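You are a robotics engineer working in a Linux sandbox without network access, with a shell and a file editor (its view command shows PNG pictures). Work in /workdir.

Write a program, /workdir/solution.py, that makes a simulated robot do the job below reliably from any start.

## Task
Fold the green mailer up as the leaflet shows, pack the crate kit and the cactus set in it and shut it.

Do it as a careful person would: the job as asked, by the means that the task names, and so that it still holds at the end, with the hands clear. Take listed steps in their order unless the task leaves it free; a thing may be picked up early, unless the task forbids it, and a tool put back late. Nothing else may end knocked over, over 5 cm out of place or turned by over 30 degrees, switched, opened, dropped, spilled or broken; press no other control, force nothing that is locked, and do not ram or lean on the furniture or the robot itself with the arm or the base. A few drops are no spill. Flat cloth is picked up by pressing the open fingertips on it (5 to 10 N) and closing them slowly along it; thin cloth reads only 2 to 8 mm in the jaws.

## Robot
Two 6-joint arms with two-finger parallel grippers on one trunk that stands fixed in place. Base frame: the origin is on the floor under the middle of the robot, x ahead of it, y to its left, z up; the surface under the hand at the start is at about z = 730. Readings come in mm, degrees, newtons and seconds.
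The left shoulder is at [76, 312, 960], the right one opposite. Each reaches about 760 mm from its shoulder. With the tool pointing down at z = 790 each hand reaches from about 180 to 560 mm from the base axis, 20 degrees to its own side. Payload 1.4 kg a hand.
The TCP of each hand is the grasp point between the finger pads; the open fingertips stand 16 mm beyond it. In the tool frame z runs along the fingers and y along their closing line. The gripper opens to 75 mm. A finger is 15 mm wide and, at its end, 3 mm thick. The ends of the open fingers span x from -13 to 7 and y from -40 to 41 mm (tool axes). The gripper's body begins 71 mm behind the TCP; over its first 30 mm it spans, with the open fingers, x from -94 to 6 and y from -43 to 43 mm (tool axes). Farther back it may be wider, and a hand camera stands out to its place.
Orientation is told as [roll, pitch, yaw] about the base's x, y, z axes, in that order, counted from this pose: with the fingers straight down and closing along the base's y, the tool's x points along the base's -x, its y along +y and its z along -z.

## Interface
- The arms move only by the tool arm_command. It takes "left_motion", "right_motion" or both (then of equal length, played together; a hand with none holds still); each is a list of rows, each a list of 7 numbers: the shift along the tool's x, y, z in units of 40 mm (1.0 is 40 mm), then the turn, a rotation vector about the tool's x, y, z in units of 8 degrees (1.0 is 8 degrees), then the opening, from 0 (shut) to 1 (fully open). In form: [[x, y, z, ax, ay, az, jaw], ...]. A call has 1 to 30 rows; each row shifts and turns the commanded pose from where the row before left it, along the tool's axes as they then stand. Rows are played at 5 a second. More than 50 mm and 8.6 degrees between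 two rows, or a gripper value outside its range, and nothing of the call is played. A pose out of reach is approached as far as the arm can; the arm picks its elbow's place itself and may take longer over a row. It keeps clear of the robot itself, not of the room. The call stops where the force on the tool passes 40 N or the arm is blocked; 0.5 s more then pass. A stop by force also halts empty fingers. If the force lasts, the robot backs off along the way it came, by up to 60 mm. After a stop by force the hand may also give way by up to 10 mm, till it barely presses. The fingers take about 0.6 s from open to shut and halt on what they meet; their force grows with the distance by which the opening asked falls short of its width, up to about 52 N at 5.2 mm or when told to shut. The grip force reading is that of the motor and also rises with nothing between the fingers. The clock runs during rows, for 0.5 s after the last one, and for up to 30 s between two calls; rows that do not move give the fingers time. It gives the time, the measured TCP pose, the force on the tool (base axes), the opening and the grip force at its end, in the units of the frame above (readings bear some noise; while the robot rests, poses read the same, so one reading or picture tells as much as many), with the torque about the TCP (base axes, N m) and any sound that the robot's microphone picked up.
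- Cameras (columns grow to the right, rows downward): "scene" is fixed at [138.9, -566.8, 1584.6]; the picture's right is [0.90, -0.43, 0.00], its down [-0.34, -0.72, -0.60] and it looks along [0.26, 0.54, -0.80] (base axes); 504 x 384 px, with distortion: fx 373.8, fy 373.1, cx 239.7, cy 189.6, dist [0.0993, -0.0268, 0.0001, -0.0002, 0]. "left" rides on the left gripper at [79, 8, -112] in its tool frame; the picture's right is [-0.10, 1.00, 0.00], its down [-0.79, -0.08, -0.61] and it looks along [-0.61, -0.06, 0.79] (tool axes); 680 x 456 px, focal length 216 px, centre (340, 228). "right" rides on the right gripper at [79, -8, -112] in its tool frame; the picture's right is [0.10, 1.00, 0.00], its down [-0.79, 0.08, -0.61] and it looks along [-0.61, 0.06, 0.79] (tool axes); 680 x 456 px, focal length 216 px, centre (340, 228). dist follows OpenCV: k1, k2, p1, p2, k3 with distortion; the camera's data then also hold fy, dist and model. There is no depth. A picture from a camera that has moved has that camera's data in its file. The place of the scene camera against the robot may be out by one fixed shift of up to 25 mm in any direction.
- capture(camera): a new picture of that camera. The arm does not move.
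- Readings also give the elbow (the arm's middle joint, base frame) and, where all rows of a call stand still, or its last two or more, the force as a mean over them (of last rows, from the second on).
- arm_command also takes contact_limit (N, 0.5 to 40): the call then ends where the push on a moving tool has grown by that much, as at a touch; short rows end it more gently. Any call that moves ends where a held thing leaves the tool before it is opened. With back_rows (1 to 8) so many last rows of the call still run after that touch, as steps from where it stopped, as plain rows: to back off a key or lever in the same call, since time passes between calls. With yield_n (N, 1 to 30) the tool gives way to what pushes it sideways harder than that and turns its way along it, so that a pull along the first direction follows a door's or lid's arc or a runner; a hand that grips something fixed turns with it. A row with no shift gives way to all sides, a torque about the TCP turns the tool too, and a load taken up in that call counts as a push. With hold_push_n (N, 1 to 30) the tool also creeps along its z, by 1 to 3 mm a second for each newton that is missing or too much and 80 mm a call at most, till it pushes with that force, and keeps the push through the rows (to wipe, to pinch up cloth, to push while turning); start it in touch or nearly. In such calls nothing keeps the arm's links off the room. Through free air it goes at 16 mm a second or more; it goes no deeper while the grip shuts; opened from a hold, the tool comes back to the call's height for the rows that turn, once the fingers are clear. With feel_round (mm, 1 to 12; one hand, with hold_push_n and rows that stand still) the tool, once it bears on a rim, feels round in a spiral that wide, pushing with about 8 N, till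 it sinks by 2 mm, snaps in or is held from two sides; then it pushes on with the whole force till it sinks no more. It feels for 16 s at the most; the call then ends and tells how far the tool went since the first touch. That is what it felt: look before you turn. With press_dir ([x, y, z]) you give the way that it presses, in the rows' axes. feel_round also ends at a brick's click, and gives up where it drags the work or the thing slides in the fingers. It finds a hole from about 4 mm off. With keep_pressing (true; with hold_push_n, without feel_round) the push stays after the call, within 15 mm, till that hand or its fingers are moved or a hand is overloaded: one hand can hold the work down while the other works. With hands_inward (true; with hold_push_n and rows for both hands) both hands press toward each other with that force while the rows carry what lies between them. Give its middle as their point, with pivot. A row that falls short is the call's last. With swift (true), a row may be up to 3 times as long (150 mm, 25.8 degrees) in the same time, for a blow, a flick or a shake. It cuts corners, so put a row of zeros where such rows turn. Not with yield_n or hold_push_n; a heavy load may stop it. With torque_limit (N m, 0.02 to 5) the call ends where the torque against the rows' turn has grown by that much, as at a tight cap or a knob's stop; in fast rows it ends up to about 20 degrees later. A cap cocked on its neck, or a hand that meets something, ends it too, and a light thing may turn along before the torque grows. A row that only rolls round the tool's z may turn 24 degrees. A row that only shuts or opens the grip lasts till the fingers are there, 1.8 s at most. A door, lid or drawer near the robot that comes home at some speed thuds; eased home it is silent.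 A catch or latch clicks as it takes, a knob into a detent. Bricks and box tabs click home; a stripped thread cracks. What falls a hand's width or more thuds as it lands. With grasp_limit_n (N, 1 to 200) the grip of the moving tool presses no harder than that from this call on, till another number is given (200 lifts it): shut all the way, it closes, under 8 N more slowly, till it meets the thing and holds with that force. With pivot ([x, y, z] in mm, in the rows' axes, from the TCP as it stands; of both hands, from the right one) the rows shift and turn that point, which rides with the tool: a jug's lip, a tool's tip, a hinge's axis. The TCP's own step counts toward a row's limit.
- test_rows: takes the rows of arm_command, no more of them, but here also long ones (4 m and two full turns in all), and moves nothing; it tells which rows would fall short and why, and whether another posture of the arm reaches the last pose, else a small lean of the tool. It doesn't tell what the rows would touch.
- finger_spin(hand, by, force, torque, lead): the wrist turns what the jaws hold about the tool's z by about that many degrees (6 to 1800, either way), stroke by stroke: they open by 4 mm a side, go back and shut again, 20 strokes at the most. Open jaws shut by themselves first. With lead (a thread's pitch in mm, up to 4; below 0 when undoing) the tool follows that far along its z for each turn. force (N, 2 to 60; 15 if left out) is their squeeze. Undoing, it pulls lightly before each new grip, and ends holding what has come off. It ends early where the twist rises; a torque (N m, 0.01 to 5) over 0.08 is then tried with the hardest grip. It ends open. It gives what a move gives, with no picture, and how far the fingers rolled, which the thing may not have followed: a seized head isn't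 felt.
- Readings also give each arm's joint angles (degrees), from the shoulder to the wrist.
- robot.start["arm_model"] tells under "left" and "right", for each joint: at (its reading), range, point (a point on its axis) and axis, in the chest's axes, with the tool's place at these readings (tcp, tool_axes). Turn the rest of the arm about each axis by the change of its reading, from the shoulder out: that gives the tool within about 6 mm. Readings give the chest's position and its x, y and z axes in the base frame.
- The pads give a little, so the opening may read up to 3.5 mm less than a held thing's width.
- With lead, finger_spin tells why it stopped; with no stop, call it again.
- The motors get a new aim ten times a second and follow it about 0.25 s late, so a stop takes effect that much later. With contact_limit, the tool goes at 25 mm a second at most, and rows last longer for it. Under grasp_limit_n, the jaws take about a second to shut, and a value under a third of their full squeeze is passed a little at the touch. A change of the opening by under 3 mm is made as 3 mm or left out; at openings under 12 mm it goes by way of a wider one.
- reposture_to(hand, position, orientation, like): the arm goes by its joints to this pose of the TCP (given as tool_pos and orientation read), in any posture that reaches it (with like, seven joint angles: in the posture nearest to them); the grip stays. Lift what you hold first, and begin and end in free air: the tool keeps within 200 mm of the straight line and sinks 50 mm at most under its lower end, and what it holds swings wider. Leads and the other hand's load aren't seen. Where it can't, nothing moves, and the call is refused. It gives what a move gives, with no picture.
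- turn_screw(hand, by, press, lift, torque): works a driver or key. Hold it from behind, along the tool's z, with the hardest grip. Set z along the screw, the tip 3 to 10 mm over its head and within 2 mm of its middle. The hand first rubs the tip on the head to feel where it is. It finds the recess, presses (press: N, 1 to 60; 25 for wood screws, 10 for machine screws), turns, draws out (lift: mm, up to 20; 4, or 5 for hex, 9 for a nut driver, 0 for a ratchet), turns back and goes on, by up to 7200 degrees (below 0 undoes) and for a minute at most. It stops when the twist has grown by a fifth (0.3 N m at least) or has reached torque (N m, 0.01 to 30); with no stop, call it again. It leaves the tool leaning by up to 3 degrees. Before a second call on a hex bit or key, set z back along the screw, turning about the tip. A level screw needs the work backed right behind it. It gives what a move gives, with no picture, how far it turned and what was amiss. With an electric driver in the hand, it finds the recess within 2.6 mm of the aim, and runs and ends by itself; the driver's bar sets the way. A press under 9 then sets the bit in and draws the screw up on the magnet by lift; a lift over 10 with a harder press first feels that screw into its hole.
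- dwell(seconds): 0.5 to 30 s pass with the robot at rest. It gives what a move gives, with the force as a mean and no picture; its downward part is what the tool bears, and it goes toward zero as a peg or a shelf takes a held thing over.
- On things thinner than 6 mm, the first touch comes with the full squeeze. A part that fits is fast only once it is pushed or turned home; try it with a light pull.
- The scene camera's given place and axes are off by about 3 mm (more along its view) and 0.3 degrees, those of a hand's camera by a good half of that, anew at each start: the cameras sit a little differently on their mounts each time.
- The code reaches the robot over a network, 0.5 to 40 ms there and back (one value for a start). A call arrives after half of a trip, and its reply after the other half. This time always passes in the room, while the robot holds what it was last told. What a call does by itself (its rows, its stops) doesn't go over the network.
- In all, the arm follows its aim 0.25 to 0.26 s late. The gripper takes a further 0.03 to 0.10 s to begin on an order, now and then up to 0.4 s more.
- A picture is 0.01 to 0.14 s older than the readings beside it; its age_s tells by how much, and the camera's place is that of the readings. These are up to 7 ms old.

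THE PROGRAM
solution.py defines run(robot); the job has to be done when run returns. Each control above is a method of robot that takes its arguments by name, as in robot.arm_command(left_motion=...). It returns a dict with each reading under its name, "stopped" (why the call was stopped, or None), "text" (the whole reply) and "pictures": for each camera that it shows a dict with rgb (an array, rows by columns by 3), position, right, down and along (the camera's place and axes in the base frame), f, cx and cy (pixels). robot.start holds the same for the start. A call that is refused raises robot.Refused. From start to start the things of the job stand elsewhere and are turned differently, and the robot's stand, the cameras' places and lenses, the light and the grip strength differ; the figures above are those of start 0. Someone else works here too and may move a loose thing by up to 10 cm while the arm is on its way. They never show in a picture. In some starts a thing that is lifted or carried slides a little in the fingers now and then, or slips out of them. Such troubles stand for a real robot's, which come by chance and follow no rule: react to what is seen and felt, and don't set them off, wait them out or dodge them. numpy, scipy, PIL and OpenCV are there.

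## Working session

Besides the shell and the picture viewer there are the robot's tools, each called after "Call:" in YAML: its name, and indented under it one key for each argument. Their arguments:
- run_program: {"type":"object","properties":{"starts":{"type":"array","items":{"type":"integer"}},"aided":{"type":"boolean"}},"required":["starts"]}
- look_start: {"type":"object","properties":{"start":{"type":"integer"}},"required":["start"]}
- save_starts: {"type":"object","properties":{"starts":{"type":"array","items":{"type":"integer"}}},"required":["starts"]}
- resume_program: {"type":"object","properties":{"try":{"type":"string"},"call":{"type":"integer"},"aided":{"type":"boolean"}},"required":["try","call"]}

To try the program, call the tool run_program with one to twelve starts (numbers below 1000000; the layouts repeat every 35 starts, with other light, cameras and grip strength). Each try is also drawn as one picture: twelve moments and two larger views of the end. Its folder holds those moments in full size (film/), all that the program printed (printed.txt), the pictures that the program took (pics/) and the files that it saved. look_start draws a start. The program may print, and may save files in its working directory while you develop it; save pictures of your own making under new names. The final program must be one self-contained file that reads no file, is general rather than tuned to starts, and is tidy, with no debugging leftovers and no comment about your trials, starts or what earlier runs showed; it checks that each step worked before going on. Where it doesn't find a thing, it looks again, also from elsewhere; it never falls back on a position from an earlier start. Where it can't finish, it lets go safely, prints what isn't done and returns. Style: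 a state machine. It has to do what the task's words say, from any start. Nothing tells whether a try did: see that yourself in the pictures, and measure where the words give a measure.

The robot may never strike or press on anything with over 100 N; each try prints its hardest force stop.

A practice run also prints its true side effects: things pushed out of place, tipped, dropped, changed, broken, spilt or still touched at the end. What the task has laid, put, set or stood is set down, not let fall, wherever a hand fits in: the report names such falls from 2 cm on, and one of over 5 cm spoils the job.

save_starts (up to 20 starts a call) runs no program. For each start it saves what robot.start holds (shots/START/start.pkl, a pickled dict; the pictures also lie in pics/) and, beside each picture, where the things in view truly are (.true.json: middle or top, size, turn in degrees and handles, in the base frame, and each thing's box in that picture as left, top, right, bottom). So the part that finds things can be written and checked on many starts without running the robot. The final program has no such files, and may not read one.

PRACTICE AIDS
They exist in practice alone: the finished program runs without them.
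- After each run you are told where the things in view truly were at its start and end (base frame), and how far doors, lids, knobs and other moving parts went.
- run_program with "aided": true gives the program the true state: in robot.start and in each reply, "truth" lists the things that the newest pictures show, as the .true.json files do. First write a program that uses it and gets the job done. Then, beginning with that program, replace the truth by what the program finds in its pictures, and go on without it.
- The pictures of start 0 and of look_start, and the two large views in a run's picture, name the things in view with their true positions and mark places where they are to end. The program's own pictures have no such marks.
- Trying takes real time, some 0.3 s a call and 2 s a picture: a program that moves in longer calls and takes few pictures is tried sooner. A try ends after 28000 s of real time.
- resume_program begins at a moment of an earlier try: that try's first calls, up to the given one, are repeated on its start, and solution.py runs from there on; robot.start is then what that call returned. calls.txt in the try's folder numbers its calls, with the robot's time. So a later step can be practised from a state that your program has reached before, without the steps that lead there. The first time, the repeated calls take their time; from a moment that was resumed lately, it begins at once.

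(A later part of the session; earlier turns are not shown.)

```bash
cd /workdir; for d in runs/104_*; do echo "== $d"; sed -n '/CK end/,$p' $d/log.txt | grep -E "pack|behind|pulled|grip|LOST|EXC|#" | sed 's/::.*//; s/\[0\.[0-9]*, 0\.[0-9]*\]//' | cut -c1-110; grep -E "MISHAP|GAVE" $d/log.txt; done
```

```text
== runs/104_start317
88 pack crat  [614.1 238.9  77.3] [622.0, 243.0, 738.0] 77.00
91 pack crat  [616.8 240.   76.5] [622.0, 243.0, 738.0] 77.00
95 behind 14 95 pitch 30 l:(239,286,9) e(-1,-2,-1) F(-2,1,1) g26 
96 pulled l:(238,203,17) e(-1,11,8) F(-0,2,-0) g26 
100 pack crat  [543.5 239.7  84. ] [549.0, 242.0, 738.0] 85.00
grip True
105 pack cact  [ 669.3 -180.5  324.7] [684.0, -174.0, 738.0] -35.00
108 pack cact  [ 673.5 -179.3  324.4] [684.0, -174.0, 738.0] -35.00
112 behind 14 95 pitch 45 r:(179,349,12) e(1,-1,2) F(1,-2,1) g26 
113 pulled r:(180,263,16) e(-1,9,8) F(0,3,-1) g26 
117 pack cact  [ 602.5 -183.8  323. ] [613.0, -179.0, 738.0] -37.00
121 behind 14 95 pitch 30 r:(183,278,13) e(0,-1,2) F(-0,-0,1) g26 
122 pulled r:(185,192,14) e(-1,8,5) F(-1,2,-1) g26 
126 pack cact  [ 529.8 -188.5  319.8] [539.0, -184.0, 738.0] -39.00
grip True
== runs/104_start319
88 pack crat  [646.  155.9 128. ] [653.0, 164.0, 738.0] 130.00
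91 pack crat  [648.4 154.9 128.5] [653.0, 164.0, 738.0] 130.00
95 behind 14 95 pitch 45 l:(153,324,14) e(-0,1,5) F(-0,-3,2) g26 
96 pulled l:(159,238,19) e(-1,9,9) F(-1,3,0) g26 
100 pack crat  [579.6 155.1 109.4] [582.0, 164.0, 738.0] 110.00
102 behind 14 85 pitch 25 l:(154,246,11) e(-0,-1,1) F(0,-3,1) g26 
103 pulled l:(165,169,14) e(3,6,4) F(-1,1,0) g26 
107 pack crat  [507.  155.5 122.7] [508.0, 163.0, 738.0] 124.00
grip True
112 pack cact  [ 658.1 -273.3  148.8] [667.0, -262.0, 738.0] 149.00
115 pack cact [1.02, 0.57] [ 658.7 -274.4  148.8] [667.0, -262.0, 738.0] 149.00
119 behind 14 95 pitch 40 r:(279,311,10) e(1,-2,-0) F(-0,-0,0) g26 
120 pulled r:(270,226,17) e(3,8,9) F(0,3,0) g26 
124 pack cact [1.02, 0.58] [ 585.5 -273.8  147.3] [596.0, -263.0, 738.0] 148.00
126 behind 14 92 pitch 25 r:(281,240,12) e(1,0,1) F(-1,1,2) g26 
127 pulled r:(266,153,12) e(2,5,4) F(-0,2,-0) g26 
131 pack cact [1.01, 0.57] [ 511.8 -269.   141.5] [520.0, -261.0, 738.0] 142.00
grip True
== runs/104_start324
98 pack crat  [566.7 157.2 192.3] [581.0, 161.0, 738.0] -167.00
101 pack crat  [567.2 156.2 192.4] [581.0, 161.0, 738.0] -167.00
105 behind 14 72 pitch 25 l:(156,257,10) e(-1,1,1) F(2,-4,1) g26 
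106 pulled l:(163,192,13) e(-1,6,3) F(-1,3,0) g26 
110 pack crat  [504.8 164.4 181.6] [517.0, 168.0, 738.0] -178.00
grip True
115 pack cact  [ 623.4 -241.3  202.6] [641.0, -234.0, 738.0] -157.00
118 pack cact  [ 626.1 -240.9  201.7] [641.0, -234.0, 738.0] -157.00
122 behind 14 95 pitch 30 r:(238,302,6) e(1,-1,-5) F(-0,2,0) g26 
123 pulled r:(237,220,19) e(-1,13,11) F(1,4,0) g26 
127 pack cact  [ 598.9 -240.8  203. ] [616.0, -234.0, 738.0] -156.00
130 pack cact  [ 599.8 -241.7  202. ] [616.0, -234.0, 738.0] -156.00
134 behind 14 95 pitch 25 r:(236,277,11) e(-1,-0,-0) F(0,-3,0) g26 
135 pulled r:(236,194,18) e(-1,13,10) F(-0,3,1) g26 
139 pack cact  [ 572.3 -241.9  203.7] [588.0, -235.0, 738.0] -156.00
grip True
== runs/104_start325
91 pack crat  [612.3 170.3  80.3] [647.0, 142.0, 738.0] -100.00
94 pack crat  [616.5 168.5  81.7] [647.0, 142.0, 738.0] -100.00
97 behind 14 95 pitch 30 l:(175,281,15) e(-1,1,5) F(-0,0,1) g26 
98 pulled l:(176,184,6) e(-0,-2,-4) F(-1,2,-1) g26 
102 pack crat  [623.6 166.   81.7] [650.0, 141.0, 738.0] -100.00
grip False
107 pack cact  [ 684.8 -316.   318.5] [683.0, -336.0, 738.0] -42.00
110 pack cact  [ 685.3 -316.3  318.6] [683.0, -336.0, 738.0] -42.00
113 pack cact  [ 686.8 -316.1  319.5] [683.0, -336.0, 738.0] -42.00
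117 behind 14 95 pitch 45 r:(322,360,15) e(0,1,6) F(-1,-4,1) g26 
118 pulled r:(299,277,19) e(2,9,10) F(1,3,0) g26 
122 pack cact  [ 617.5 -303.9  316.9] [615.0, -322.0, 738.0] -45.00
126 behind 14 95 pitch 30 r:(312,291,13) e(-2,3,3) F(0,-2,1) g26 
127 pulled r:(283,206,14) e(1,8,5) F(1,2,-1) g26 
131 pack cact  [ 544.8 -287.9  318.5] [544.0, -303.0, 738.0] -44.00
grip True
== runs/104_start335
88 pack crat  [654.1 206.4  29.8] [644.0, 243.0, 738.0] 33.00
91 pack crat  [661.4 206.1  29.6] [644.0, 243.0, 738.0] 33.00
94 behind 14 95 pitch 45 l:(200,328,9) e(0,-3,-0) F(1,-2,1) g26 
95 pulled l:(201,244,16) e(0,7,6) F(1,3,0) g26 
99 pack crat  [586.9 205.3  31.1] [574.0, 238.0, 738.0] 35.00
103 behind 14 92 pitch 25 l:(199,256,8) e(-0,-1,-2) F(1,-3,1) g27 
104 pulled l:(206,172,16) e(5,7,7) F(2,-2,-0) g27 
108 pack crat  [492.3 210.   43.8] [479.0, 236.0, 738.0] 47.00
grip True
113 pack cact  [ 543.1 -169.5  338. ] [551.0, -135.0, 738.0] -18.00
116 pack cact  [ 541.1 -167.4  338.4] [551.0, -135.0, 738.0] -18.00
grip True
== runs/104_start342
93 pack crat  [652.   92.7 105.7] [679.0, 102.0, 738.0] -72.00
96 pack crat  [652.5  92.3 106. ] [679.0, 102.0, 738.0] -72.00
99 pack crat  [655.7  89.8 105.9] [679.0, 102.0, 738.0] -72.00
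102 behind 2 95 pitch 45 l:(79,304,18) e(-1,3,8) F(2,-3,2) g26 
103 pulled l:(116,212,4) e(0,-1,-5) F(-1,2,-2) g26 
107 pack crat  [653.9  90.  105.8] [679.0, 102.0, 738.0] -72.00
110 pack crat  [655.8  89.4 106. ] [679.0, 102.0, 738.0] -72.00
114 behind 2 95 pitch 45 l:(78,306,18) e(-2,4,8) F(-1,-0,1) g26 
115 pulled l:(115,212,5) e(1,-1,-5) F(-1,2,-2) g26 
119 pack crat  [654.2  90.1 105.9] [679.0, 102.0, 738.0] -72.00
122 pack crat  [656.5  89.1 106.1] [679.0, 102.0, 738.0] -72.00
126 behind 2 95 pitch 45 l:(78,306,18) e(-2,4,8) F(1,-4,1) g26 
127 pulled l:(114,212,5) e(1,-2,-4) F(-1,3,-1) g26 
131 pack crat  [653.6  89.1 106.4] [679.0, 101.0, 738.0] -72.00
134 pack crat  [655.5  88.6 106.5] [679.0, 101.0, 738.0] -72.00
grip False
139 pack cact [1.0, 0.56] [ 646.  -284.7  114.4] [666.0, -272.0, 738.0] 115.00
142 pack cact  [ 647.9 -285.9  115.3] [666.0, -272.0, 738.0] 115.00
146 behind 14 95 pitch 35 r:(283,310,3) e(-0,-1,-6) F(0,-1,1) g26 
147 pulled r:(273,227,18) e(1,11,10) F(-1,4,1) g26 
151 pack cact  [ 629.8 -283.5  114.8] [650.0, -271.0, 738.0] 115.00
154 pack cact  [ 630.3 -284.9  114.3] [650.0, -271.0, 738.0] 115.00
158 behind 14 95 pitch 30 r:(283,296,4) e(-1,3,-6) F(-1,4,0) g26 
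159 pulled r:(271,198,8) e(-0,-1,-0) F(-0,3,-2) g26 
163 pack cact  [ 627.3 -283.7  114.1] [648.0, -271.0, 738.0] 115.00
166 pack cact  [ 628.9 -285.1  113. ] [648.0, -271.0, 738.0] 115.00
170 behind 14 95 pitch 30 r:(285,292,4) e(1,0,-7) F(0,4,-1) g26 
171 pulled r:(272,203,15) e(1,6,7) F(0,3,1) g26 
175 pack cact  [ 620.7 -285.8  111.5] [640.0, -273.0, 738.0] 111.00
178 pack cact  [ 620.9 -286.3  111.2] [640.0, -273.0, 738.0] 111.00
grip True
== runs/104_start346
93 pack crat  [621.6 292.8  97.1] [626.0, 297.0, 738.0] 90.00
96 pack crat  [626.8 292.7  89. ] [626.0, 297.0, 738.0] 90.00
99 behind 14 95 pitch 30 l:(301,279,8) e(-0,-3,-2) F(-1,-2,0) g26 
100 pulled l:(281,200,18) e(0,10,9) F(-1,3,1) g26 
104 pack crat  [555.8 276.7  90.4] [554.0, 280.0, 738.0] 92.00
106 behind 14 64 pitch 25 l:(288,210,10) e(-2,-1,1) F(-1,-0,0) g26 
107 pulled l:(274,160,16) e(2,9,7) F(1,3,-0) g26 
111 pack crat  [513.9 269.   89.1] [513.0, 271.0, 738.0] 90.00
grip True
116 pack cact  [ 683.6 -113.4   46. ] [695.0, -102.0, 738.0] 46.00
119 pack cact  [ 682.9 -113.7   46.4] [695.0, -102.0, 738.0] 46.00
122 pack cact [1.0, 0.55] [ 687.3 -110.9   46. ] [695.0, -102.0, 738.0] 46.00
126 behind -10 79 pitch 45 r:(107,320,18) e(-3,8,10) F(1,-3,0) g27 
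127 pulled r:(130,236,5) e(0,-0,-5) F(-1,2,-0) g27 
131 pack cact  [ 680.1 -112.1   45.4] [688.0, -103.0, 738.0] 46.00
134 pack cact [1.0, 0.56] [ 680.8 -112.    45.3] [688.0, -103.0, 738.0] 46.00
137 behind -4 91 pitch 45 r:(106,314,18) e(-2,3,9) F(1,-3,2) g26 
138 pulled r:(129,233,20) e(-3,9,10) F(-2,3,-1) g26 
142 pack cact [1.0, 0.57] [ 600.7 -140.    55.5] [606.0, -132.0, 738.0] 56.00
146 behind 14 95 pitch 30 r:(134,248,9) e(0,-1,-0) F(1,-1,1) g26 
147 pulled r:(152,162,16) e(-1,5,6) F(-1,2,0) g26 
151 pack cact  [ 527.8 -164.5   48.8] [533.0, -158.0, 738.0] 49.00
grip True
== runs/104_start347
85 pack crat  [604.6 244.8 305.8] [604.0, 239.0, 738.0] -54.00
88 pack crat  [606.2 245.6 306. ] [604.0, 239.0, 738.0] -54.00
91 behind 14 95 pitch 30 l:(240,308,11) e(0,-0,0) F(0,-1,1) g26 
92 pulled l:(241,219,12) e(-2,7,3) F(0,3,0) g26 
96 pack crat  [531.6 241.8 282.2] [528.0, 237.0, 738.0] -78.00
grip True
101 pack cact  [ 660.4 -199.7  334.1] [657.0, -204.0, 738.0] -27.00
104 pack cact  [ 668.  -199.3  333.9] [657.0, -204.0, 738.0] -27.00
108 behind 14 95 pitch 45 r:(208,353,14) e(2,-1,3) F(1,-3,1) g26 
109 pulled r:(209,270,18) e(2,10,9) F(1,2,-1) g26 
113 pack cact  [ 596.3 -206.6  329.4] [588.0, -211.0, 738.0] -32.00
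117 behind 14 95 pitch 25 r:(211,283,11) e(-1,0,1) F(0,-0,0) g26 
118 pulled r:(213,193,11) e(-0,5,1) F(-1,3,-1) g26 
122 pack cact  [ 516.4 -212.   325.1] [508.0, -215.0, 738.0] -36.00
grip True
== runs/104_start360
102 pack crat  [613.7 171.1  82.3] [647.0, 142.0, 738.0] -100.00
105 pack crat  [617.7 169.3  81.6] [647.0, 142.0, 738.0] -100.00
109 behind 14 95 pitch 30 l:(168,285,15) e(-2,0,5) F(-2,3,4) g26 
110 pulled l:(174,188,6) e(0,-2,-4) F(-1,2,-1) g26 
114 pack crat  [626.6 167.8 441.1] [652.0, 141.0, 738.0] -100.00
grip False
119 pack cact  [ 682.5 -312.8  319. ] [683.0, -336.0, 738.0] -42.00
122 pack cact  [ 684.  -313.4  318.3] [683.0, -336.0, 738.0] -42.00
125 pack cact  [ 687.2 -313.6  319.4] [683.0, -336.0, 738.0] -42.00
129 behind 14 95 pitch 45 r:(329,352,14) e(1,1,4) F(-0,-4,1) g26 
130 pulled r:(304,269,19) e(1,10,10) F(1,3,-1) g26 
134 pack cact  [ 619.1 -302.3  320.7] [615.0, -322.0, 738.0] -41.00
138 behind 14 95 pitch 30 r:(317,283,13) e(-2,3,3) F(-0,0,2) g27 
139 pulled r:(288,198,14) e(1,7,5) F(0,3,-1) g27 
143 pack cact  [ 544.6 -286.   321.6] [542.0, -303.0, 738.0] -40.00
grip True
MISHAP a move was cut short: stopped in row 24 (right hand): the force on the tool passed its limit at 40 N (the readings are from after the stop); the comma ['bring', 'drag', 'stroke']
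```

```bash
cd /workdir && ls && cat b.sh && cat src/x8.py && cat src/g_5.py
```

```text
__pycache__
b.sh
build.sh
clean.py
clean_103.py
crop.py
d.sh
dry.py
ed.py
film.py
l.sh
old
pics
runs
shots
show.py
side.py
solution.py
src
src_082
src_083
src_087
src_089
src_102
src_103
start0
t.sh
tmp
#!/bin/bash
cd /workdir/src; cat a_core.py b_view.py c_model.py c_pack.py d_cal.py e_hand.py f_job.py g_*.py dev.py ${1:-x.py} > ../solution.py 2>/dev/null; cd ..; python3 -m py_compile solution.py
@guard
def run(robot):
    j=new(robot);j.work(0,3)
    for pack in j.packs:
        hand=j.seek(pack)
        for k in range(6):
            if pack.place[0]<545: break
            if not j.pull_near(pack,hand): log('LOST');break
        eye=pack.at(z=TALL)+55*unit((hand.arm.points[0]-pack.at())*(1,1,0))+80*EZ
        hand.go(*hand.rise(90),Way(eye,hand.arm.reaching(eye,-20),jaw=1,joints=True),free=True);j.spot(pack,hand,pack.at(),110)
        log('grip',j.grip_for(pack,hand) is not None);hand.park()

    def spot(self, pack, hand, centre, span, level=TABLE_Z):
        """Tells whether the hand's camera shows the pack near a place."""
        view = self.rig.look(hand.side)
        found = pack.find(view, centre, span, level)
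        note("pack", pack.name[:4], np.round(pack.scores[:2], 2).tolist(), pack.place, self.rig.robot.truth.get(pack.name, {}).get("centre"), self.rig.robot.truth.get(pack.name, {}).get("yaw"), views=[view], job=None)
        return found

    def seek(self, pack):
        """Searches the table from both sides for a pack; gives the hand on its side, or None."""
        for hand in self.pair(pack.side):
            s = hand.arm.sign
            for x, y, pitch, jaw, centre in SEARCHES:
                hand.go(*hand.rise(120), Way(vec(x, y * s, 900), from_rpy(0, pitch, 0), jaw=jaw, joints=True), free=True)
                if self.spot(pack, hand, vec(*centre) * (1, s), 240):
                    pack.side = "left" if pack.place[1] > self.box.place[1] else "right"
                    if pack.side != hand.side:
                        hand.park()
                    return self.pair(pack.side)[0]
            hand.park()
        return None

    @staticmethod
    def pack_grip(hand, yaw):
        """Tool axes that lean to the hand's own side and close across a pack turned by `yaw`."""
        return turn(EZ, yaw) @ (hand.flip[:, None] * lean(0, PACK_ROLL, 90) * vec(1, hand.flip[0], 1))

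    def grip_for(self, pack, hand, chosen=None):
        """The tool axes with which the hand best takes the pack by two sides, or None; a grip once chosen is preferred."""
        def room(R):
            u, v, w = self.box.local(pack.at(z=7) + BODY @ R.T).T
            from_walls = np.max([np.abs(u) - HALF_U, np.abs(v) - HALF_V, w - 60], 0)
            from_lid = np.maximum(np.abs(u) - WING_U - 50, np.abs(v - HALF_V) - 14)
            apart = np.minimum(from_walls, from_lid).min() if self.locked else 99
            reach = min(hand.arm.reach(pack.at(z=z), R) for z in (5, 90))
            same = chosen is not None and R[:, 0] @ chosen[:, 0] > 0.85
            return min(reach - 7, apart - 10) > -4 * same, same, min(apart, 25), reach

        for askew in ((0,), (-9, 9)):
            best = max((self.pack_grip(hand, pack.place[2] + yaw + off)
                        for yaw in range(0, 360, 180 if pack.half[0] > 30 else 90) for off in askew), key=room)
            if room(best)[0]:
                return best
        return None

    def pull_near(self, pack, hand):
        """Has a close look at a far pack and draws it nearer with the fingertips behind it or, if the arm is too short
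        for that, on top of it; tells whether it was there."""
        arm, expected = hand.arm, pack.at(z=TALL)
        eye = expected + 55 * unit((arm.points[0] - expected) * (1, 1, 0)) + 80 * EZ
        R = arm.reaching(eye, -20)
        if R is None:
            raise Trouble("the %s lies out of reach" % pack.name)
        hand.go(*hand.rise(90), Way(eye, R, jaw=1, joints=True), free=True)
        if not self.spot(pack, hand, expected, 110):
            return False
        top = pack.at(z=TALL)
        if np.linalg.norm(top - expected) > 35:
            return True
        way = vec(505, arm.sign * np.clip(abs(top[1]), NEAREST_Y, 260), top[2]) - top
        depth = np.abs(unit(way) @ turn(EZ, pack.place[2]))[:2] @ pack.half
        for beyond in np.arange(depth + 14, -6, -6):
            first = pack.at(z=TALL / 2 + 1) - beyond * unit(way)
            R = arm.reaching(first, -25)
            if R is not None:
                break
        else:
            raise Trouble("the %s lies out of reach" % pack.name)
        # on top the fingertips slip, and they would tip the pack up once they are near its front edge
        length = min(np.linalg.norm(way) + 10, 95, max(25, 2 * (beyond + depth - 22)))
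        hand.go(Way(first + 30 * EZ, R, jaw=0.35, speed=15), free=True)
        self.rig.settle(hand.side, within=1.5, tries=2)
        hand.go(Way(first, speed=5), Way(rows=2))
        rep("behind %.0f %.0f pitch %.0f" % (beyond - depth, length, np.degrees(np.arccos(-R[2, 2]))), hand)
        hand.go(Way(first + length * unit(way), speed=8), Way(rows=2))
        rep("pulled", hand)
        here = np.r_[arm.pose()[0][:2], first[2]]
        hand.go(Way(here + 20 * EZ, speed=5), Way(here + 80 * EZ, speed=15), free=True)
        pack.place[:2] += 0.9 * (here - first)[:2]
        return True

    def give_way(self, pack, hand):
        """Keeps the standing mailer so far to the side of a pack that the hand has room."""
        s = hand.arm.sign
        most = min(0.0, max(s * pack.place[1], NEAREST_Y) - ELBOW_ROOM)
        self.shift_to(self.home + EY * s * np.clip(s * self.box.place[1], NEAREST_Y - ELBOW_ROOM, most))

    def take(self, pack, hand):
        """Picks up a pack that has been seen on the table; gives the hand that holds it."""
        seen, R = True, None
        for _ in range(14):
            hand = hand if seen else self.seek(pack)
            if hand is None:
                raise Trouble("the %s is not in sight" % pack.name)
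            if len(self.locked) == 2:
                self.give_way(pack, hand)
            R, expected = self.grip_for(pack, hand, R), pack.at()
            if R is None:
                seen = self.pull_near(pack, hand)
                continue
            hand.go(*hand.rise(90), Way(pack.at(z=90), R, jaw=1, joints=True), Way(pack.at(z=55), speed=15), free=True)
            seen = self.spot(pack, hand, expected, 75)
            held = self.grip_for(pack, hand, R)
            if not seen or held is None or np.linalg.norm(pack.at() - expected) > 25 or held[:, 0] @ R[:, 0] < 0.85:
                continue
            width = 2 * pack.half[int(abs(held[:, 1] @ (pack.at(1) - pack.at())) < 0.7)]
            hand.go(Way(pack.at(z=28), held, speed=8), free=True)
            self.rig.settle(hand.side, within=1.5)
            hand.go(Way(pack.at(z=7), speed=6), Way(jaw=0, rows=7), grasp_limit_n=18)
            rep("gripped", hand)
            if abs(hand.arm.gap - width) < 5:
                self.set_down = hand, [Way(pack.at(z=45), held, joints=True), Way(pack.at(z=7), speed=8)]
                hand.go(Way(pack.at(z=45), speed=10), free=True, carrying=True)
                return hand
            hand.go(Way(jaw=1, rows=3), *hand.rise(90))
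            seen = False
        raise Trouble("the %s cannot be picked up" % pack.name)

    def in_way(self, pack):
        return pack.place[0] < 500 and abs(pack.place[1]) < 290

    def set_aside(self, pack):
        """Finds a pack and, if it lies where the mailer is worked on, sets it farther back."""
        hand = self.seek(pack)
        if hand is None:
            raise Trouble("the %s is not in sight" % pack.name)
        y = pack.place[1]
        others = [other.at() for other in self.packs if other is not pack and other.place is not None]
        spots = [vec(ahead, hand.arm.sign * aside, TABLE_Z) for ahead in (525, 545) for aside in np.linspace(max(abs(y) - 10, 175), 170, 4)]
        spots = [p for p in spots if not self.box.covers(p, 58) and all(np.linalg.norm(p - other) > 110 for other in others)]
        if self.in_way(pack) and spots:
            hand = self.take(pack, hand)
            hand.go(Way(spots[0] + 45 * EZ, self.pack_grip(hand, 30 * hand.arm.sign - 90), speed=15), free=True, carrying=True)
            self.rig.settle(hand.side, within=1.5)
            hand.go(Way(spots[0] + 6 * EZ, speed=6), Way(rows=2), Way(jaw=1, rows=4), Way(spots[0] + 70 * EZ, speed=12))
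            self.set_down, pack.place[:2] = None, spots[0][:2]
        hand.park()

    def clear_way(self):
        for pack in self.packs:
            self.set_aside(pack)

    def keep_clear(self):
        """Sets aside a pack that the last pictures show to have come in the way."""
        for pack, view in [(pack, view) for pack in self.packs for view in self.views if view.arm]:
            if pack.find(view, (400, 200 * view.arm.sign), 110) and self.in_way(pack) and pack.place[0] < 485:
                note("in the way", pack.name, pack.place)
                pack.side = view.arm.side
                self.set_aside(pack)

    def put_in(self, pack, hand, level):
        """Sets the pack that the hand holds down in the middle of the box."""
        R, width, aside = lean(11, PACK_ROLL, 90), hand.arm.gap, np.clip(hand.where()[0], 215, 250)
        hand.go(hand.to(vec(aside, -15, 55), R, joints=True), free=True, carrying=True)
        self.set_down = hand, [hand.to(vec(aside, -15, 85), speed=15), hand.to(vec(aside, -15, 12), speed=8)]
        hand.go(hand.to(BESIDE, speed=20), free=True, carrying=True)
        if self.observe([*HANDS, "scene"], {"lid": (-15, 25)}) < LIKELY:
            raise Trouble("the mailer is not in sight")
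        if abs(hand.arm.gap - width) > 5:
            raise Trouble("the %s slipped from the fingers" % pack.name)
        hand.go(hand.to(vec(0, -5, 85), speed=15), free=True, carrying=True)
        self.set_down = None
        self.rig.settle(hand.side, within=1.5)
        rep("over", hand)
        hand.go(hand.to(vec(0, 0, level + 30), speed=8), hand.to(vec(0, 1, level + 15), speed=5), hand.to(rows=2))
        rep("down", hand)
        hand.go(hand.to(gap=width + 6, rows=4), hand.to(vec(12, -2, 70), speed=10))

    def stow(self, pack):
        """Puts a pack in the box, if it lies on the table, and makes sure that it is in there."""
        hand, level = self.seek(pack), CARD + TALL * len(self.packed)
        if hand:
            hand = self.take(pack, hand)
            self.put_in(pack, hand, level)
        viewer, R = hand or self.pair(pack.side)[0], lean(11, PACK_ROLL, 90)
        if not hand:
            viewer.go(*viewer.travel(BESIDE, R, OPEN, 120))
        viewer.go(*viewer.travel(vec(30, -12, 100), R, OPEN, 70), free=True)
        found = self.spot(pack, viewer, self.box.at(0, 0, 0), 45, TABLE_Z + level)
        viewer.go(viewer.to(BESIDE, speed=20))
        viewer.park()
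        if not found and (not hand or self.seek(pack)):
            raise Trouble("the %s is not in the mailer" % pack.name)
        self.packed.append(pack)
```

```bash
cd /workdir && diff -r src src_103; cp clean_103.py solution.py; wc solution.py
```

```text
diff -r src/f_job.py src_103/f_job.py
13d12
< BESIDE = vec(170, -25, 90)  # from where the hand comes over the open box
diff -r src/g_5.py src_103/g_5.py
47,49c47,48
<         """Has a close look at a far pack and draws it nearer with the fingertips behind it or, if the arm is too short
<         for that, on top of it; tells whether it was there."""
<         arm, expected = hand.arm, pack.at(z=TALL)
---
>         """Has a close look at a far pack and drags it nearer under the fingertips; tells whether it was there."""
>         arm, expected, press = hand.arm, pack.at(z=TALL), 7.0
60,67c59,63
<         way = vec(505, arm.sign * np.clip(abs(top[1]), NEAREST_Y, 260), top[2]) - top
<         depth = np.abs(unit(way) @ turn(EZ, pack.place[2]))[:2] @ pack.half
<         for beyond in np.arange(depth + 14, -6, -6):
<             first = pack.at(z=TALL / 2 + 1) - beyond * unit(way)
<             R = arm.reaching(first, -25)
<             if R is not None:
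<                 break
<         else:
---
>         way = vec(495, arm.sign * np.clip(abs(top[1]), NEAREST_Y, 260), top[2]) - top
>         # the fingertips slip on the pack, so they set out from beyond its middle
>         spots = [top - beyond * unit(way) for beyond in (12, 4, -4)]
>         first, R = next(((p, R) for p in spots for R in [arm.reaching(p, -10)] if R is not None), (None, None))
>         if R is None:
69,75c65,72
<         # on top the fingertips slip, and they would tip the pack up once they are near its front edge
<         length = min(np.linalg.norm(way) + 10, 95, max(25, 2 * (beyond + depth - 22)))
<         hand.go(Way(first + 30 * EZ, R, jaw=0.35, speed=15), free=True)
<         self.rig.settle(hand.side, within=1.5, tries=2)
<         hand.go(Way(first, speed=5), Way(rows=2))
<         rep("behind %.0f %.0f pitch %.0f" % (beyond - depth, length, np.degrees(np.arccos(-R[2, 2]))), hand)
<         hand.go(Way(first + length * unit(way), speed=8), Way(rows=2))
---
>         first, way = first + heel(R) * EZ, way * min(1.1, 75 / np.linalg.norm(way))
>         hand.go(Way(first + 20 * EZ, R, jaw=0.3, speed=15), free=True)
>         self.rig.settle(hand.side, within=1.5)
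>         hand.go(Way(first, speed=6), Way(push=(0, 0, -press), rows=3))
>         rep("on top", hand)
>         on_top = arm.pose()[0][2] > first[2] - 11
>         if on_top:
>             hand.go(Way(first + way, push=(*(0.2 * press * unit(way)[:2]), -press), speed=8), Way(rows=2))
78,80c75,77
<         hand.go(Way(here + 20 * EZ, speed=5), Way(here + 80 * EZ, speed=15), free=True)
<         pack.place[:2] += 0.9 * (here - first)[:2]
<         return True
---
>         hand.go(Way(here, push=NO_PUSH, rows=3), Way(here + 70 * EZ, speed=15), free=True)
>         pack.place[:2] += 0.87 * (here - first)[:2]
>         return on_top
156c153
<         hand.go(hand.to(BESIDE, speed=20), free=True, carrying=True)
---
>         hand.go(hand.to(vec(170, -25, 90), speed=20), free=True, carrying=True)
176,178c173
<         if not hand:
<             viewer.go(*viewer.travel(BESIDE, R, OPEN, 120))
<         viewer.go(*viewer.travel(vec(30, -12, 100), R, OPEN, 70), free=True)
---
>         viewer.go(*viewer.travel(vec(30, -12, 100), R, OPEN, 70 if hand else 120), free=True)
180d174
<         viewer.go(viewer.to(BESIDE, speed=20))
Only in src: x8.py
  2082  13661 109703 solution.py
```

```bash
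cd /workdir && ls runs | tail -12; for s in 325 360 342; do echo == $s; grep -v "^cal\|^view\|^obs" runs/104_start$s/log.txt | tail -22 | cut -c1-220; done
```

```text
103_start297
103_start298
103_start300
104_start317
104_start319
104_start324
104_start325
104_start335
104_start342
104_start346
104_start347
104_start360
== 325
77 moved 1.00 [405.7 -32.3 -68.9]  ::  |411,-42,-71
79 stroke right 1 [  0. -10.   0.] [ 531.4 -178.4  731. ] [ 413.5 -201.4  731. ] [ 420.3 -201.3  729.7]
83 moved 0.99 [368.8 -21.1 -89.9]  ::  |374,-30,-92
84 stroke right 0 [ 0. -0.  0.] [374.7 -26.8 733. ] [391.1  -3.7 733. ] [387.7  -4.3 731.5]
88 moved 0.98 [379.5  -4.3 -90.8]  ::  |385,-14,-93
CK end END call 88 t 155 08:39 cpu 13
91 pack crat [0.92, 0.77] [612.3 170.3  80.3] [647.0, 142.0, 738.0] -100.00
94 pack crat [0.91, 0.82] [616.5 168.5  81.7] [647.0, 142.0, 738.0] -100.00
97 behind 14 95 pitch 30 l:(175,281,15) e(-1,1,5) F(-0,0,1) g26 ::  |385,-14,-93
98 pulled l:(176,184,6) e(-0,-2,-4) F(-1,2,-1) g26 ::  |385,-14,-93
102 pack crat [0.82, 0.79] [623.6 166.   81.7] [650.0, 141.0, 738.0] -100.00
grip False
107 pack cact [0.49, 0.17] [ 684.8 -316.   318.5] [683.0, -336.0, 738.0] -42.00
110 pack cact [0.95, 0.43] [ 685.3 -316.3  318.6] [683.0, -336.0, 738.0] -42.00
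113 pack cact [0.99, 0.57] [ 686.8 -316.1  319.5] [683.0, -336.0, 738.0] -42.00
117 behind 14 95 pitch 45 r:(322,360,15) e(0,1,6) F(-1,-4,1) g26 ::  |385,-14,-93
118 pulled r:(299,277,19) e(2,9,10) F(1,3,0) g26 ::  |385,-14,-93
122 pack cact [0.99, 0.55] [ 617.5 -303.9  316.9] [615.0, -322.0, 738.0] -45.00
126 behind 14 95 pitch 30 r:(312,291,13) e(-2,3,3) F(0,-2,1) g26 ::  |385,-14,-93
127 pulled r:(283,206,14) e(1,8,5) F(1,2,-1) g26 ::  |385,-14,-93
131 pack cact [0.99, 0.54] [ 544.8 -287.9  318.5] [544.0, -303.0, 738.0] -44.00
grip True
== 360
88 moved 1.00 [404.6 -24.3 -68.9]  ::  |411,-37,-71
90 stroke right 1 [  0. -10.   0.] [ 530.3 -170.4  731. ] [ 412.3 -193.4  731. ] [ 426.4 -192.8  730.1]
94 moved 0.98 [372.1 -12.9 -88.9]  ::  |378,-24,-91
95 stroke right 0 [ 0. -0.  0.] [378.9 -16.  733. ] [391.9  -3.  733. ] [389.4  -3.5 731.6]
99 moved 0.97 [381.2  -2.7 -89.5]  ::  |387,-14,-91
CK end END call 99 t 173 08:39 cpu 15
102 pack crat [0.88, 0.74] [613.7 171.1  82.3] [647.0, 142.0, 738.0] -100.00
105 pack crat [0.87, 0.78] [617.7 169.3  81.6] [647.0, 142.0, 738.0] -100.00
109 behind 14 95 pitch 30 l:(168,285,15) e(-2,0,5) F(-2,3,4) g26 ::  |387,-14,-91
110 pulled l:(174,188,6) e(0,-2,-4) F(-1,2,-1) g26 ::  |387,-14,-91
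114 pack crat [0.8, 0.79] [626.6 167.8 441.1] [652.0, 141.0, 738.0] -100.00
grip False
119 pack cact [0.52, 0.51] [ 682.5 -312.8  319. ] [683.0, -336.0, 738.0] -42.00
122 pack cact [0.9, 0.43] [ 684.  -313.4  318.3] [683.0, -336.0, 738.0] -42.00
125 pack cact [0.96, 0.56] [ 687.2 -313.6  319.4] [683.0, -336.0, 738.0] -42.00
129 behind 14 95 pitch 45 r:(329,352,14) e(1,1,4) F(-0,-4,1) g26 ::  |387,-14,-91
130 pulled r:(304,269,19) e(1,10,10) F(1,3,-1) g26 ::  |387,-14,-91
134 pack cact [0.94, 0.52] [ 619.1 -302.3  320.7] [615.0, -322.0, 738.0] -41.00
138 behind 14 95 pitch 30 r:(317,283,13) e(-2,3,3) F(-0,0,2) g27 ::  |387,-14,-91
139 pulled r:(288,198,14) e(1,7,5) F(0,3,-1) g27 ::  |387,-14,-91
143 pack cact [0.93, 0.48] [ 544.6 -286.   321.6] [542.0, -303.0, 738.0] -40.00
grip True
== 342
119 pack crat [0.82, 0.74] [654.2  90.1 105.9] [679.0, 102.0, 738.0] -72.00
122 pack crat [0.94, 0.8] [656.5  89.1 106.1] [679.0, 102.0, 738.0] -72.00
126 behind 2 95 pitch 45 l:(78,306,18) e(-2,4,8) F(1,-4,1) g26 ::  |407,4,-91
127 pulled l:(114,212,5) e(1,-2,-4) F(-1,3,-1) g26 ::  |407,4,-91
131 pack crat [0.82, 0.74] [653.6  89.1 106.4] [679.0, 101.0, 738.0] -72.00
134 pack crat [0.94, 0.8] [655.5  88.6 106.5] [679.0, 101.0, 738.0] -72.00
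grip False
139 pack cact [1.0, 0.56] [ 646.  -284.7  114.4] [666.0, -272.0, 738.0] 115.00
142 pack cact [0.97, 0.53] [ 647.9 -285.9  115.3] [666.0, -272.0, 738.0] 115.00
146 behind 14 95 pitch 35 r:(283,310,3) e(-0,-1,-6) F(0,-1,1) g26 ::  |407,4,-91
147 pulled r:(273,227,18) e(1,11,10) F(-1,4,1) g26 ::  |407,4,-91
151 pack cact [0.86, 0.54] [ 629.8 -283.5  114.8] [650.0, -271.0, 738.0] 115.00
154 pack cact [0.97, 0.52] [ 630.3 -284.9  114.3] [650.0, -271.0, 738.0] 115.00
158 behind 14 95 pitch 30 r:(283,296,4) e(-1,3,-6) F(-1,4,0) g26 ::  |407,4,-91
159 pulled r:(271,198,8) e(-0,-1,-0) F(-0,3,-2) g26 ::  |407,4,-91
163 pack cact [0.87, 0.56] [ 627.3 -283.7  114.1] [648.0, -271.0, 738.0] 115.00
166 pack cact [0.98, 0.52] [ 628.9 -285.1  113. ] [648.0, -271.0, 738.0] 115.00
170 behind 14 95 pitch 30 r:(285,292,4) e(1,0,-7) F(0,4,-1) g26 ::  |407,4,-91
171 pulled r:(272,203,15) e(1,6,7) F(0,3,1) g26 ::  |407,4,-91
175 pack cact [0.86, 0.54] [ 620.7 -285.8  111.5] [640.0, -273.0, 738.0] 111.00
178 pack cact [0.97, 0.51] [ 620.9 -286.3  111.2] [640.0, -273.0, 738.0] 111.00
grip True
```

```bash
cd /workdir && cat src/c_pack.py; sed -n 1,200p src/e_hand.py
```

```text
# ---------------------------------------------------------------- the two things to pack
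TALL = 17.0
WHITE, WOOD, TAN, GREY = (205, 200, 190), (100, 72, 52), (175, 150, 95), (150, 145, 138)
ORANGE, PINK = (160, 78, 34), (170, 52, 105)


def tones(rgb):
    """Lightness and two colour balances, which shade and exposure only shift."""
    r, g, b = np.moveaxis(np.log(np.asarray(rgb, np.float32) + 12), -1, 0)
    return np.stack([g, 1.5 * (r - g), 2.0 * (b - g)], -1)


class Pack:
    """A flat carton, known by its label: patches (half width, from, to, colour) on white."""

    def __init__(self, name, side, length, width, patches):
        self.name, self.side, self.half, self.patches = name, side, vec(length, width) / 2, patches
        self.place, self.level = None, TABLE_Z

    def at(self, x=0.0, y=0.0, z=0.0):
        return vec(*self.place[:2], self.level + z) + turn(EZ, self.place[2]) @ vec(x, y, 0)

    def label(self, xy, slant, level):
        """The tones seen at points of the top's plane along rays of this slant, and which points count."""
        top, *sides = ((np.abs(xy + k * TALL * slant) < self.half).all(-1) for k in (0, 0.3, 0.6, 0.95))
        side = np.any(sides, axis=0)
        rgb = np.where(top[..., None], WHITE, np.where(side[..., None], 0.6 * vec(*self.patches[0][3]), WOOD))
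        for half, low, high, colour in self.patches:
            rgb[(np.abs(xy[..., 0]) < half) & (xy[..., 1] > low) & (xy[..., 1] < high)] = colour
        near = (np.abs(xy) < self.half + 7).all(-1)
        return tones(rgb), near if level == TABLE_Z else near & (top | side)

    def likeness(self, view, image, place, level):
        """How well the label, laid at this place, agrees with a picture's tones."""
        xy = np.mgrid[-49:49.1:1.5, -33:33.1:1.5].reshape(2, -1).T
        middle, R = vec(*place[:2], level + TALL), turn(EZ, place[2])
        ray = (middle - view.p) @ R
        drawn, near = self.label(xy, ray[:2] / -ray[2], level)
        uv = view.project(middle + np.pad(xy[near], ((0, 0), (0, 1))) @ R.T)
        weight = sample(view.free, uv)[:, None] + 1e-6
        a, b = (x - (x * weight).sum(0) / weight.sum() for x in (drawn[near], np.stack([sample(c, uv) for c in image], -1)))
        return (a * b * weight).sum() / np.sqrt((a * a * weight).sum() * (b * b * weight).sum() + 1e-9) * min(1.0, weight.mean() / 0.6)

    def pallor(self, view, lightness, place):
        """The share of the label's surroundings that is as light as the label; on the table there is none."""
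        xy = np.mgrid[-70:70.1:3, -54:54.1:3].reshape(2, -1).T
        beyond = (np.abs(xy) - self.half).max(1)
        seen = sample(lightness, view.project(vec(*place[:2], TABLE_Z + TALL) + np.pad(xy, ((0, 0), (0, 1))) @ turn(EZ, place[2]).T))
        return (seen[(beyond > 6) & (beyond < 22)] > np.percentile(seen[beyond < -2], 85) - 0.3).mean()

    def candidates(self, view, image, centre, span, level):
        """The places within `span` of the centre that look most like the label."""
        ks = np.arange(-span - 57, span + 58, 3.0)
        grid = np.stack(np.meshgrid(centre[0] + ks, centre[1] + ks, [level + TALL], indexing="ij"), -1)[:, :, 0]
        uv = view.project(grid)
        flat = np.stack([cv2.GaussianBlur(sample(c, uv), (0, 0), 0.7) for c in image], -1)
        best, yaws = np.zeros(flat.shape[:2]), np.zeros(flat.shape[:2])
        for yaw in range(0, 360, 10):
            drawn, near = self.label(np.moveaxis(np.mgrid[-57:58:3, -57:58:3], 0, -1) @ turn(EZ, yaw)[:2, :2], np.zeros(2), level)
            near = near.astype(np.float32)
            drawn = (drawn - drawn[near > 0].mean(0)) * near[..., None]
            spread = cv2.filter2D((flat ** 2).sum(-1), -1, near) - (cv2.filter2D(flat, -1, near) ** 2).sum(-1) / near.sum()
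            score = sum(cv2.filter2D(flat[..., c], -1, drawn[..., c]) for c in range(3))
            score /= np.sqrt((drawn ** 2).sum() * (np.maximum(spread, 0) + 0.03 * near.sum()))
            yaws[score > best] = yaw
            best = np.maximum(best, score)
        best *= (sample(view.free, uv) > 0.5) * np.pad(np.ones((len(ks) - 38,) * 2), 19)
        peaks = np.argwhere((best == cv2.dilate(best, np.ones((11, 11)))) & (best > 0.3))
        return [vec(*grid[i, j, :2], yaws[i, j]) for i, j in sorted(peaks, key=lambda p: -best[tuple(p)])[:4]]

    def lay_at(self, place):
        """Whether it was last seen about at this place."""
        return self.place is not None and np.hypot(*(place - self.place)[:2]) < 20 and abs(wrap(place[2] - self.place[2])) < 15

    def find(self, view, centre, span, level=TABLE_Z):
        """Looks for the label near a place; keeps and tells whether it is found."""
        image = [cv2.GaussianBlur(np.ascontiguousarray(c), (0, 0), 0.6) for c in np.moveaxis(tones(view.rgb), -1, 0)]

        def refine(first):
            return minimize(lambda place: -self.likeness(view, image, place, level), first, method="Nelder-Mead",
                            options={"initial_simplex": first + 4 * np.eye(4, 3, -1), "xatol": 0.2, "fatol": 0.002})

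        fits = [refine(first) for first in self.candidates(view, image, centre, span, level)]
        # a coloured side face can pass for the label's strip, so each fit is also tried half a turn round
        fits += [refine(fit.x + turn(EZ, fit.x[2]) @ vec(0, -9, 180)) for fit in fits if -fit.fun > 0.5]
        scores = [-fit.fun - 0.5 * (level == TABLE_Z and self.pallor(view, image[0], fit.x)) + 0.13 * self.lay_at(fit.x) for fit in fits]
        self.scores = sorted(scores)[::-1]
        if not fits or max(scores) < (0.7 if level == TABLE_Z else 0.62):
            return False
        self.place, self.level = fits[np.argmax(scores)].x, level
        return True


PACK_ROLL = 20.0  # the hand's lean as it holds a pack
NEAREST_Y, ELBOW_ROOM = 160.0, 230.0  # a pack is picked up at least so far to the side of the robot, and of the mailer


def packs():
    """The two packs, in the order of packing, each with the side on which it is looked for first."""
    crate = [(42, 15.6, 26, ORANGE), (17, -4, 14, TAN), (20, -15, -7, (180, 135, 105)), (20, -23, -17, GREY)]
    cactus = [(28, 13.8, 23, PINK), (18, -5, 9, (165, 160, 130)), (20, -14, -6, (185, 125, 145)), (19, -20, -15, GREY)]
    return Pack("crate kit", "left", 84, 52, crate), Pack("cactus set", "right", 56, 46, cactus)


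# ---------------------------------------------------------------- a hand at work on the mailer
OPEN = 75.0
NO_PUSH = (0, 0, 0)


def lean(pitch=0.0, roll=0.0, spin=0.0):
    """Tool axes in a hand's own box axes: the body leans to the front by pitch and outward by roll;
    spin takes the camera from the front to the outside."""
    return turn(EY, roll) @ turn(EX, pitch) @ turn(EZ, spin) @ tool_frame(-EZ, -EY)


def heel(R):
    """How far a fingertip's lowest corner lies under its middle."""
    return 6.0 * abs(R[2, 0]) + 3.0 * abs(R[2, 1])


def bear(R, force):
    """A push on the table that leans a little the way the fingers point, which the wrist bears more stiffly."""
    return force * vec(0.4 * R[0, 2], 0.4 * R[1, 2], -1)


class Hand:
    """Moves one arm in the mailer's axes, with u counted toward the arm's own side."""

    def __init__(self, rig, side, box):
        self.rig, self.side, self.box = rig, side, box
        self.arm = rig.arm[side]
        self.flip = vec(SIGN[side], 1, 1)
        self.R, self.gap = lean(), OPEN
        self.rest = vec(270, self.arm.sign * 380, 900)

    def to(self, spot=None, R=None, gap=None, push=None, finger=0, shut=False, **how):
        """A waypoint for the fingertips' middle, or for the outer (1) or inner (-1) finger's pad."""
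        self.R = self.R if R is None else R
        self.gap = self.gap if gap is None else gap
        way = Way(jaw=0.0 if shut else None if gap is None else min(1.0, gap / OPEN), **how)
        if spot is not None:
            way.tip = self.box.at(*(self.flip * (spot + self.R[:, 1] * finger * self.gap / 2)))
            way.R = self.box.R @ (self.flip[:, None] * self.R * vec(1, self.flip[0], 1))
        if push is not None:
            way.push = np.r_[self.box.toward(*(self.flip * push)), -self.flip[0] * finger * self.gap / 2]
        return way

    def on(self, name, u, v, off=0.0, angles=()):
        """A point `off` mm outside a panel's outer face, and the way into that face; u, v as on the flat blank."""
        R, p = Mailer((0, 0, 0), {**self.box.angle, **dict(angles)}).frames()[name]
        return self.flip * (R @ (self.flip * (u, v, -off)) + p - TABLE_Z * EZ), self.flip * R[:, 2]

    def go(self, *ways, **options):
        self.rig.go(self.side, *ways, **options)

    def where(self, finger=0):
        tip, R = self.arm.pose()
        return self.flip * self.box.local(tip - R[:, 1] * self.flip[0] * finger * self.arm.gap / 2)

    def axes(self):
        """The tool's true axes, in the hand's own box axes."""
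        return self.flip[:, None] * (self.box.R.T @ self.arm.pose()[1]) * vec(1, self.flip[0], 1)

    def trace(self, ways, step=2):
        """Follows waypoints under load, leaning harder where the tool stays behind."""
        arm = self.arm
        for k in range(0, len(ways), step):
            self.go(*ways[k:k + step])
            most = np.degrees(vec(3.0, 3.0, 3.0, 1.2, 1.0, 0.4) / GAIN)
            arm.trim = np.clip(arm.trim + 0.6 * (arm.q_aim - arm.q), -most, most)

    def follow(self, ways, within=5.0, tries=3):
        """Goes from waypoint to waypoint under load, each till it is reached; tells how far off the last one it is."""
        for way in ways:
            for _ in range(tries):
                self.trace([way])
                off = np.linalg.norm(self.arm.pose()[0] - way.tip)
                if off < within:
                    break
        return off

    def ease(self):
        """Stops pushing."""
        self.arm.trim = np.zeros(6)
        self.go(self.to(push=NO_PUSH, rows=2))

    def rise(self, height):
        """Stops pushing and goes up to this height, if it is lower: straight up, as far as the arm reaches."""
        self.arm.trim = np.zeros(6)
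        tip, R = self.arm.aim()
        top, inward = vec(*tip[:2], max(tip[2], TABLE_Z + height)), unit((self.arm.points[0] - tip) * (1, 1, 0))
        tops = (top + nearer * inward for nearer in range(0, 61, 15))
        top = next((p for p in tops if self.arm.margin(self.arm.solve(p, R, self.arm.q_aim)) > 1), top)
        return [Way(push=NO_PUSH, rows=2 if self.arm.push.any() else 1), Way(top, speed=15)]

    def back(self, distance):
        """A waypoint straight back along the fingers from where the hand is aimed."""
        tip, R = self.arm.aim()
        return Way(tip - distance * R[:, 2], speed=15)

    def travel(self, spot, R, gap, height, finger=0):
        """Waypoints up to a height, across, and to a place in free air."""
        over = self.to(vec(spot[0], spot[1], max(height, spot[2])), R, gap, finger=finger)
        over.joints = np.linalg.norm(over.tip - self.arm.aim()[0]) > 150
        return self.rise(height) + [over, self.to(spot, finger=finger, speed=15)]

    def press(self, u, v, R, gap, force, height=40):
        """Presses the card on the table."""
        w = CARD + heel(R)
        self.go(*self.travel(vec(u, v, w + 12), R, gap, height), self.to(vec(u, v, w), speed=5),
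                self.to(push=bear(R, force), rows=3))

    def parked(self):
        return np.linalg.norm(self.arm.aim()[0] - self.rest) < 30

    def park(self, height=120):
        if not self.parked():
            self.go(*self.rise(height), Way(self.rest, DOWN, joints=True), free=True, grasp_limit_n=200)
            self.rig.anchor(self.side)

    def peel(self, crease, way, length, R, top, press, ahead):
        """Raises a flat flap: one finger stands by its crease, the other pinches its edge, and the hand rolls.
        The hand presses down with `press` newtons and toward the crease with `ahead`."""
        way, inset = vec(*way, 0), 9.0
        axis, span = np.cross(way, EZ), length + inset
        foot = 1 if R[:, 1] @ way > 0 else -1
        pivot = vec(*crease, CARD + heel(R)) - inset * way
        level = turn(axis, -1 - np.degrees(CARD / span)) @ R
        push, stand = bear(R, press) - ahead * way, bear(R, press) - (ahead - 2) * way
        self.go(*self.travel(pivot + 6 * EZ, level, span + 6, 40, foot), free=True)
        self.rig.settle(self.side)
        self.go(self.to(pivot, finger=foot, speed=4), self.to(push=stand, finger=0.6 * foot, rows=3))
        self.go(self.to(pivot, gap=span, finger=foot, shut=True), self.to(push=push, finger=0.6 * foot, rows=6),
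                grasp_limit_n=0.5 * press)
        rep("pinch %.1f" % self.rig.reply[self.side + "_grasp_force"], self, finger=foot)
        ways = []
        for angle in (1.5, 3, 4.5, 6, 9, *np.linspace(14, top, 5)):
            chord = vec(inset + length * cos(angle), length * sin(angle))
            rolled = turn(axis, np.degrees(np.arctan2(*chord[::-1]))) @ level
            ways.append(self.to(pivot + EZ * 2 * sin(angle), rolled, np.hypot(*chord), push, foot, shut=True, speed=10))
        self.go(*ways)
        rep("rolled", self, finger=foot)
        if self.arm.gap > span - 16:
            self.rig.wait(4)
        self.go(self.to(push=stand, finger=foot, gap=min(OPEN, span + 8)), self.to(rows=3), self.to(push=NO_PUSH, rows=3),
                self.to(pivot + 45 * EZ, turn(axis, 0.5 * top) @ R, finger=foot, speed=15))
        self.go(self.to(), grasp_limit_n=200)
```

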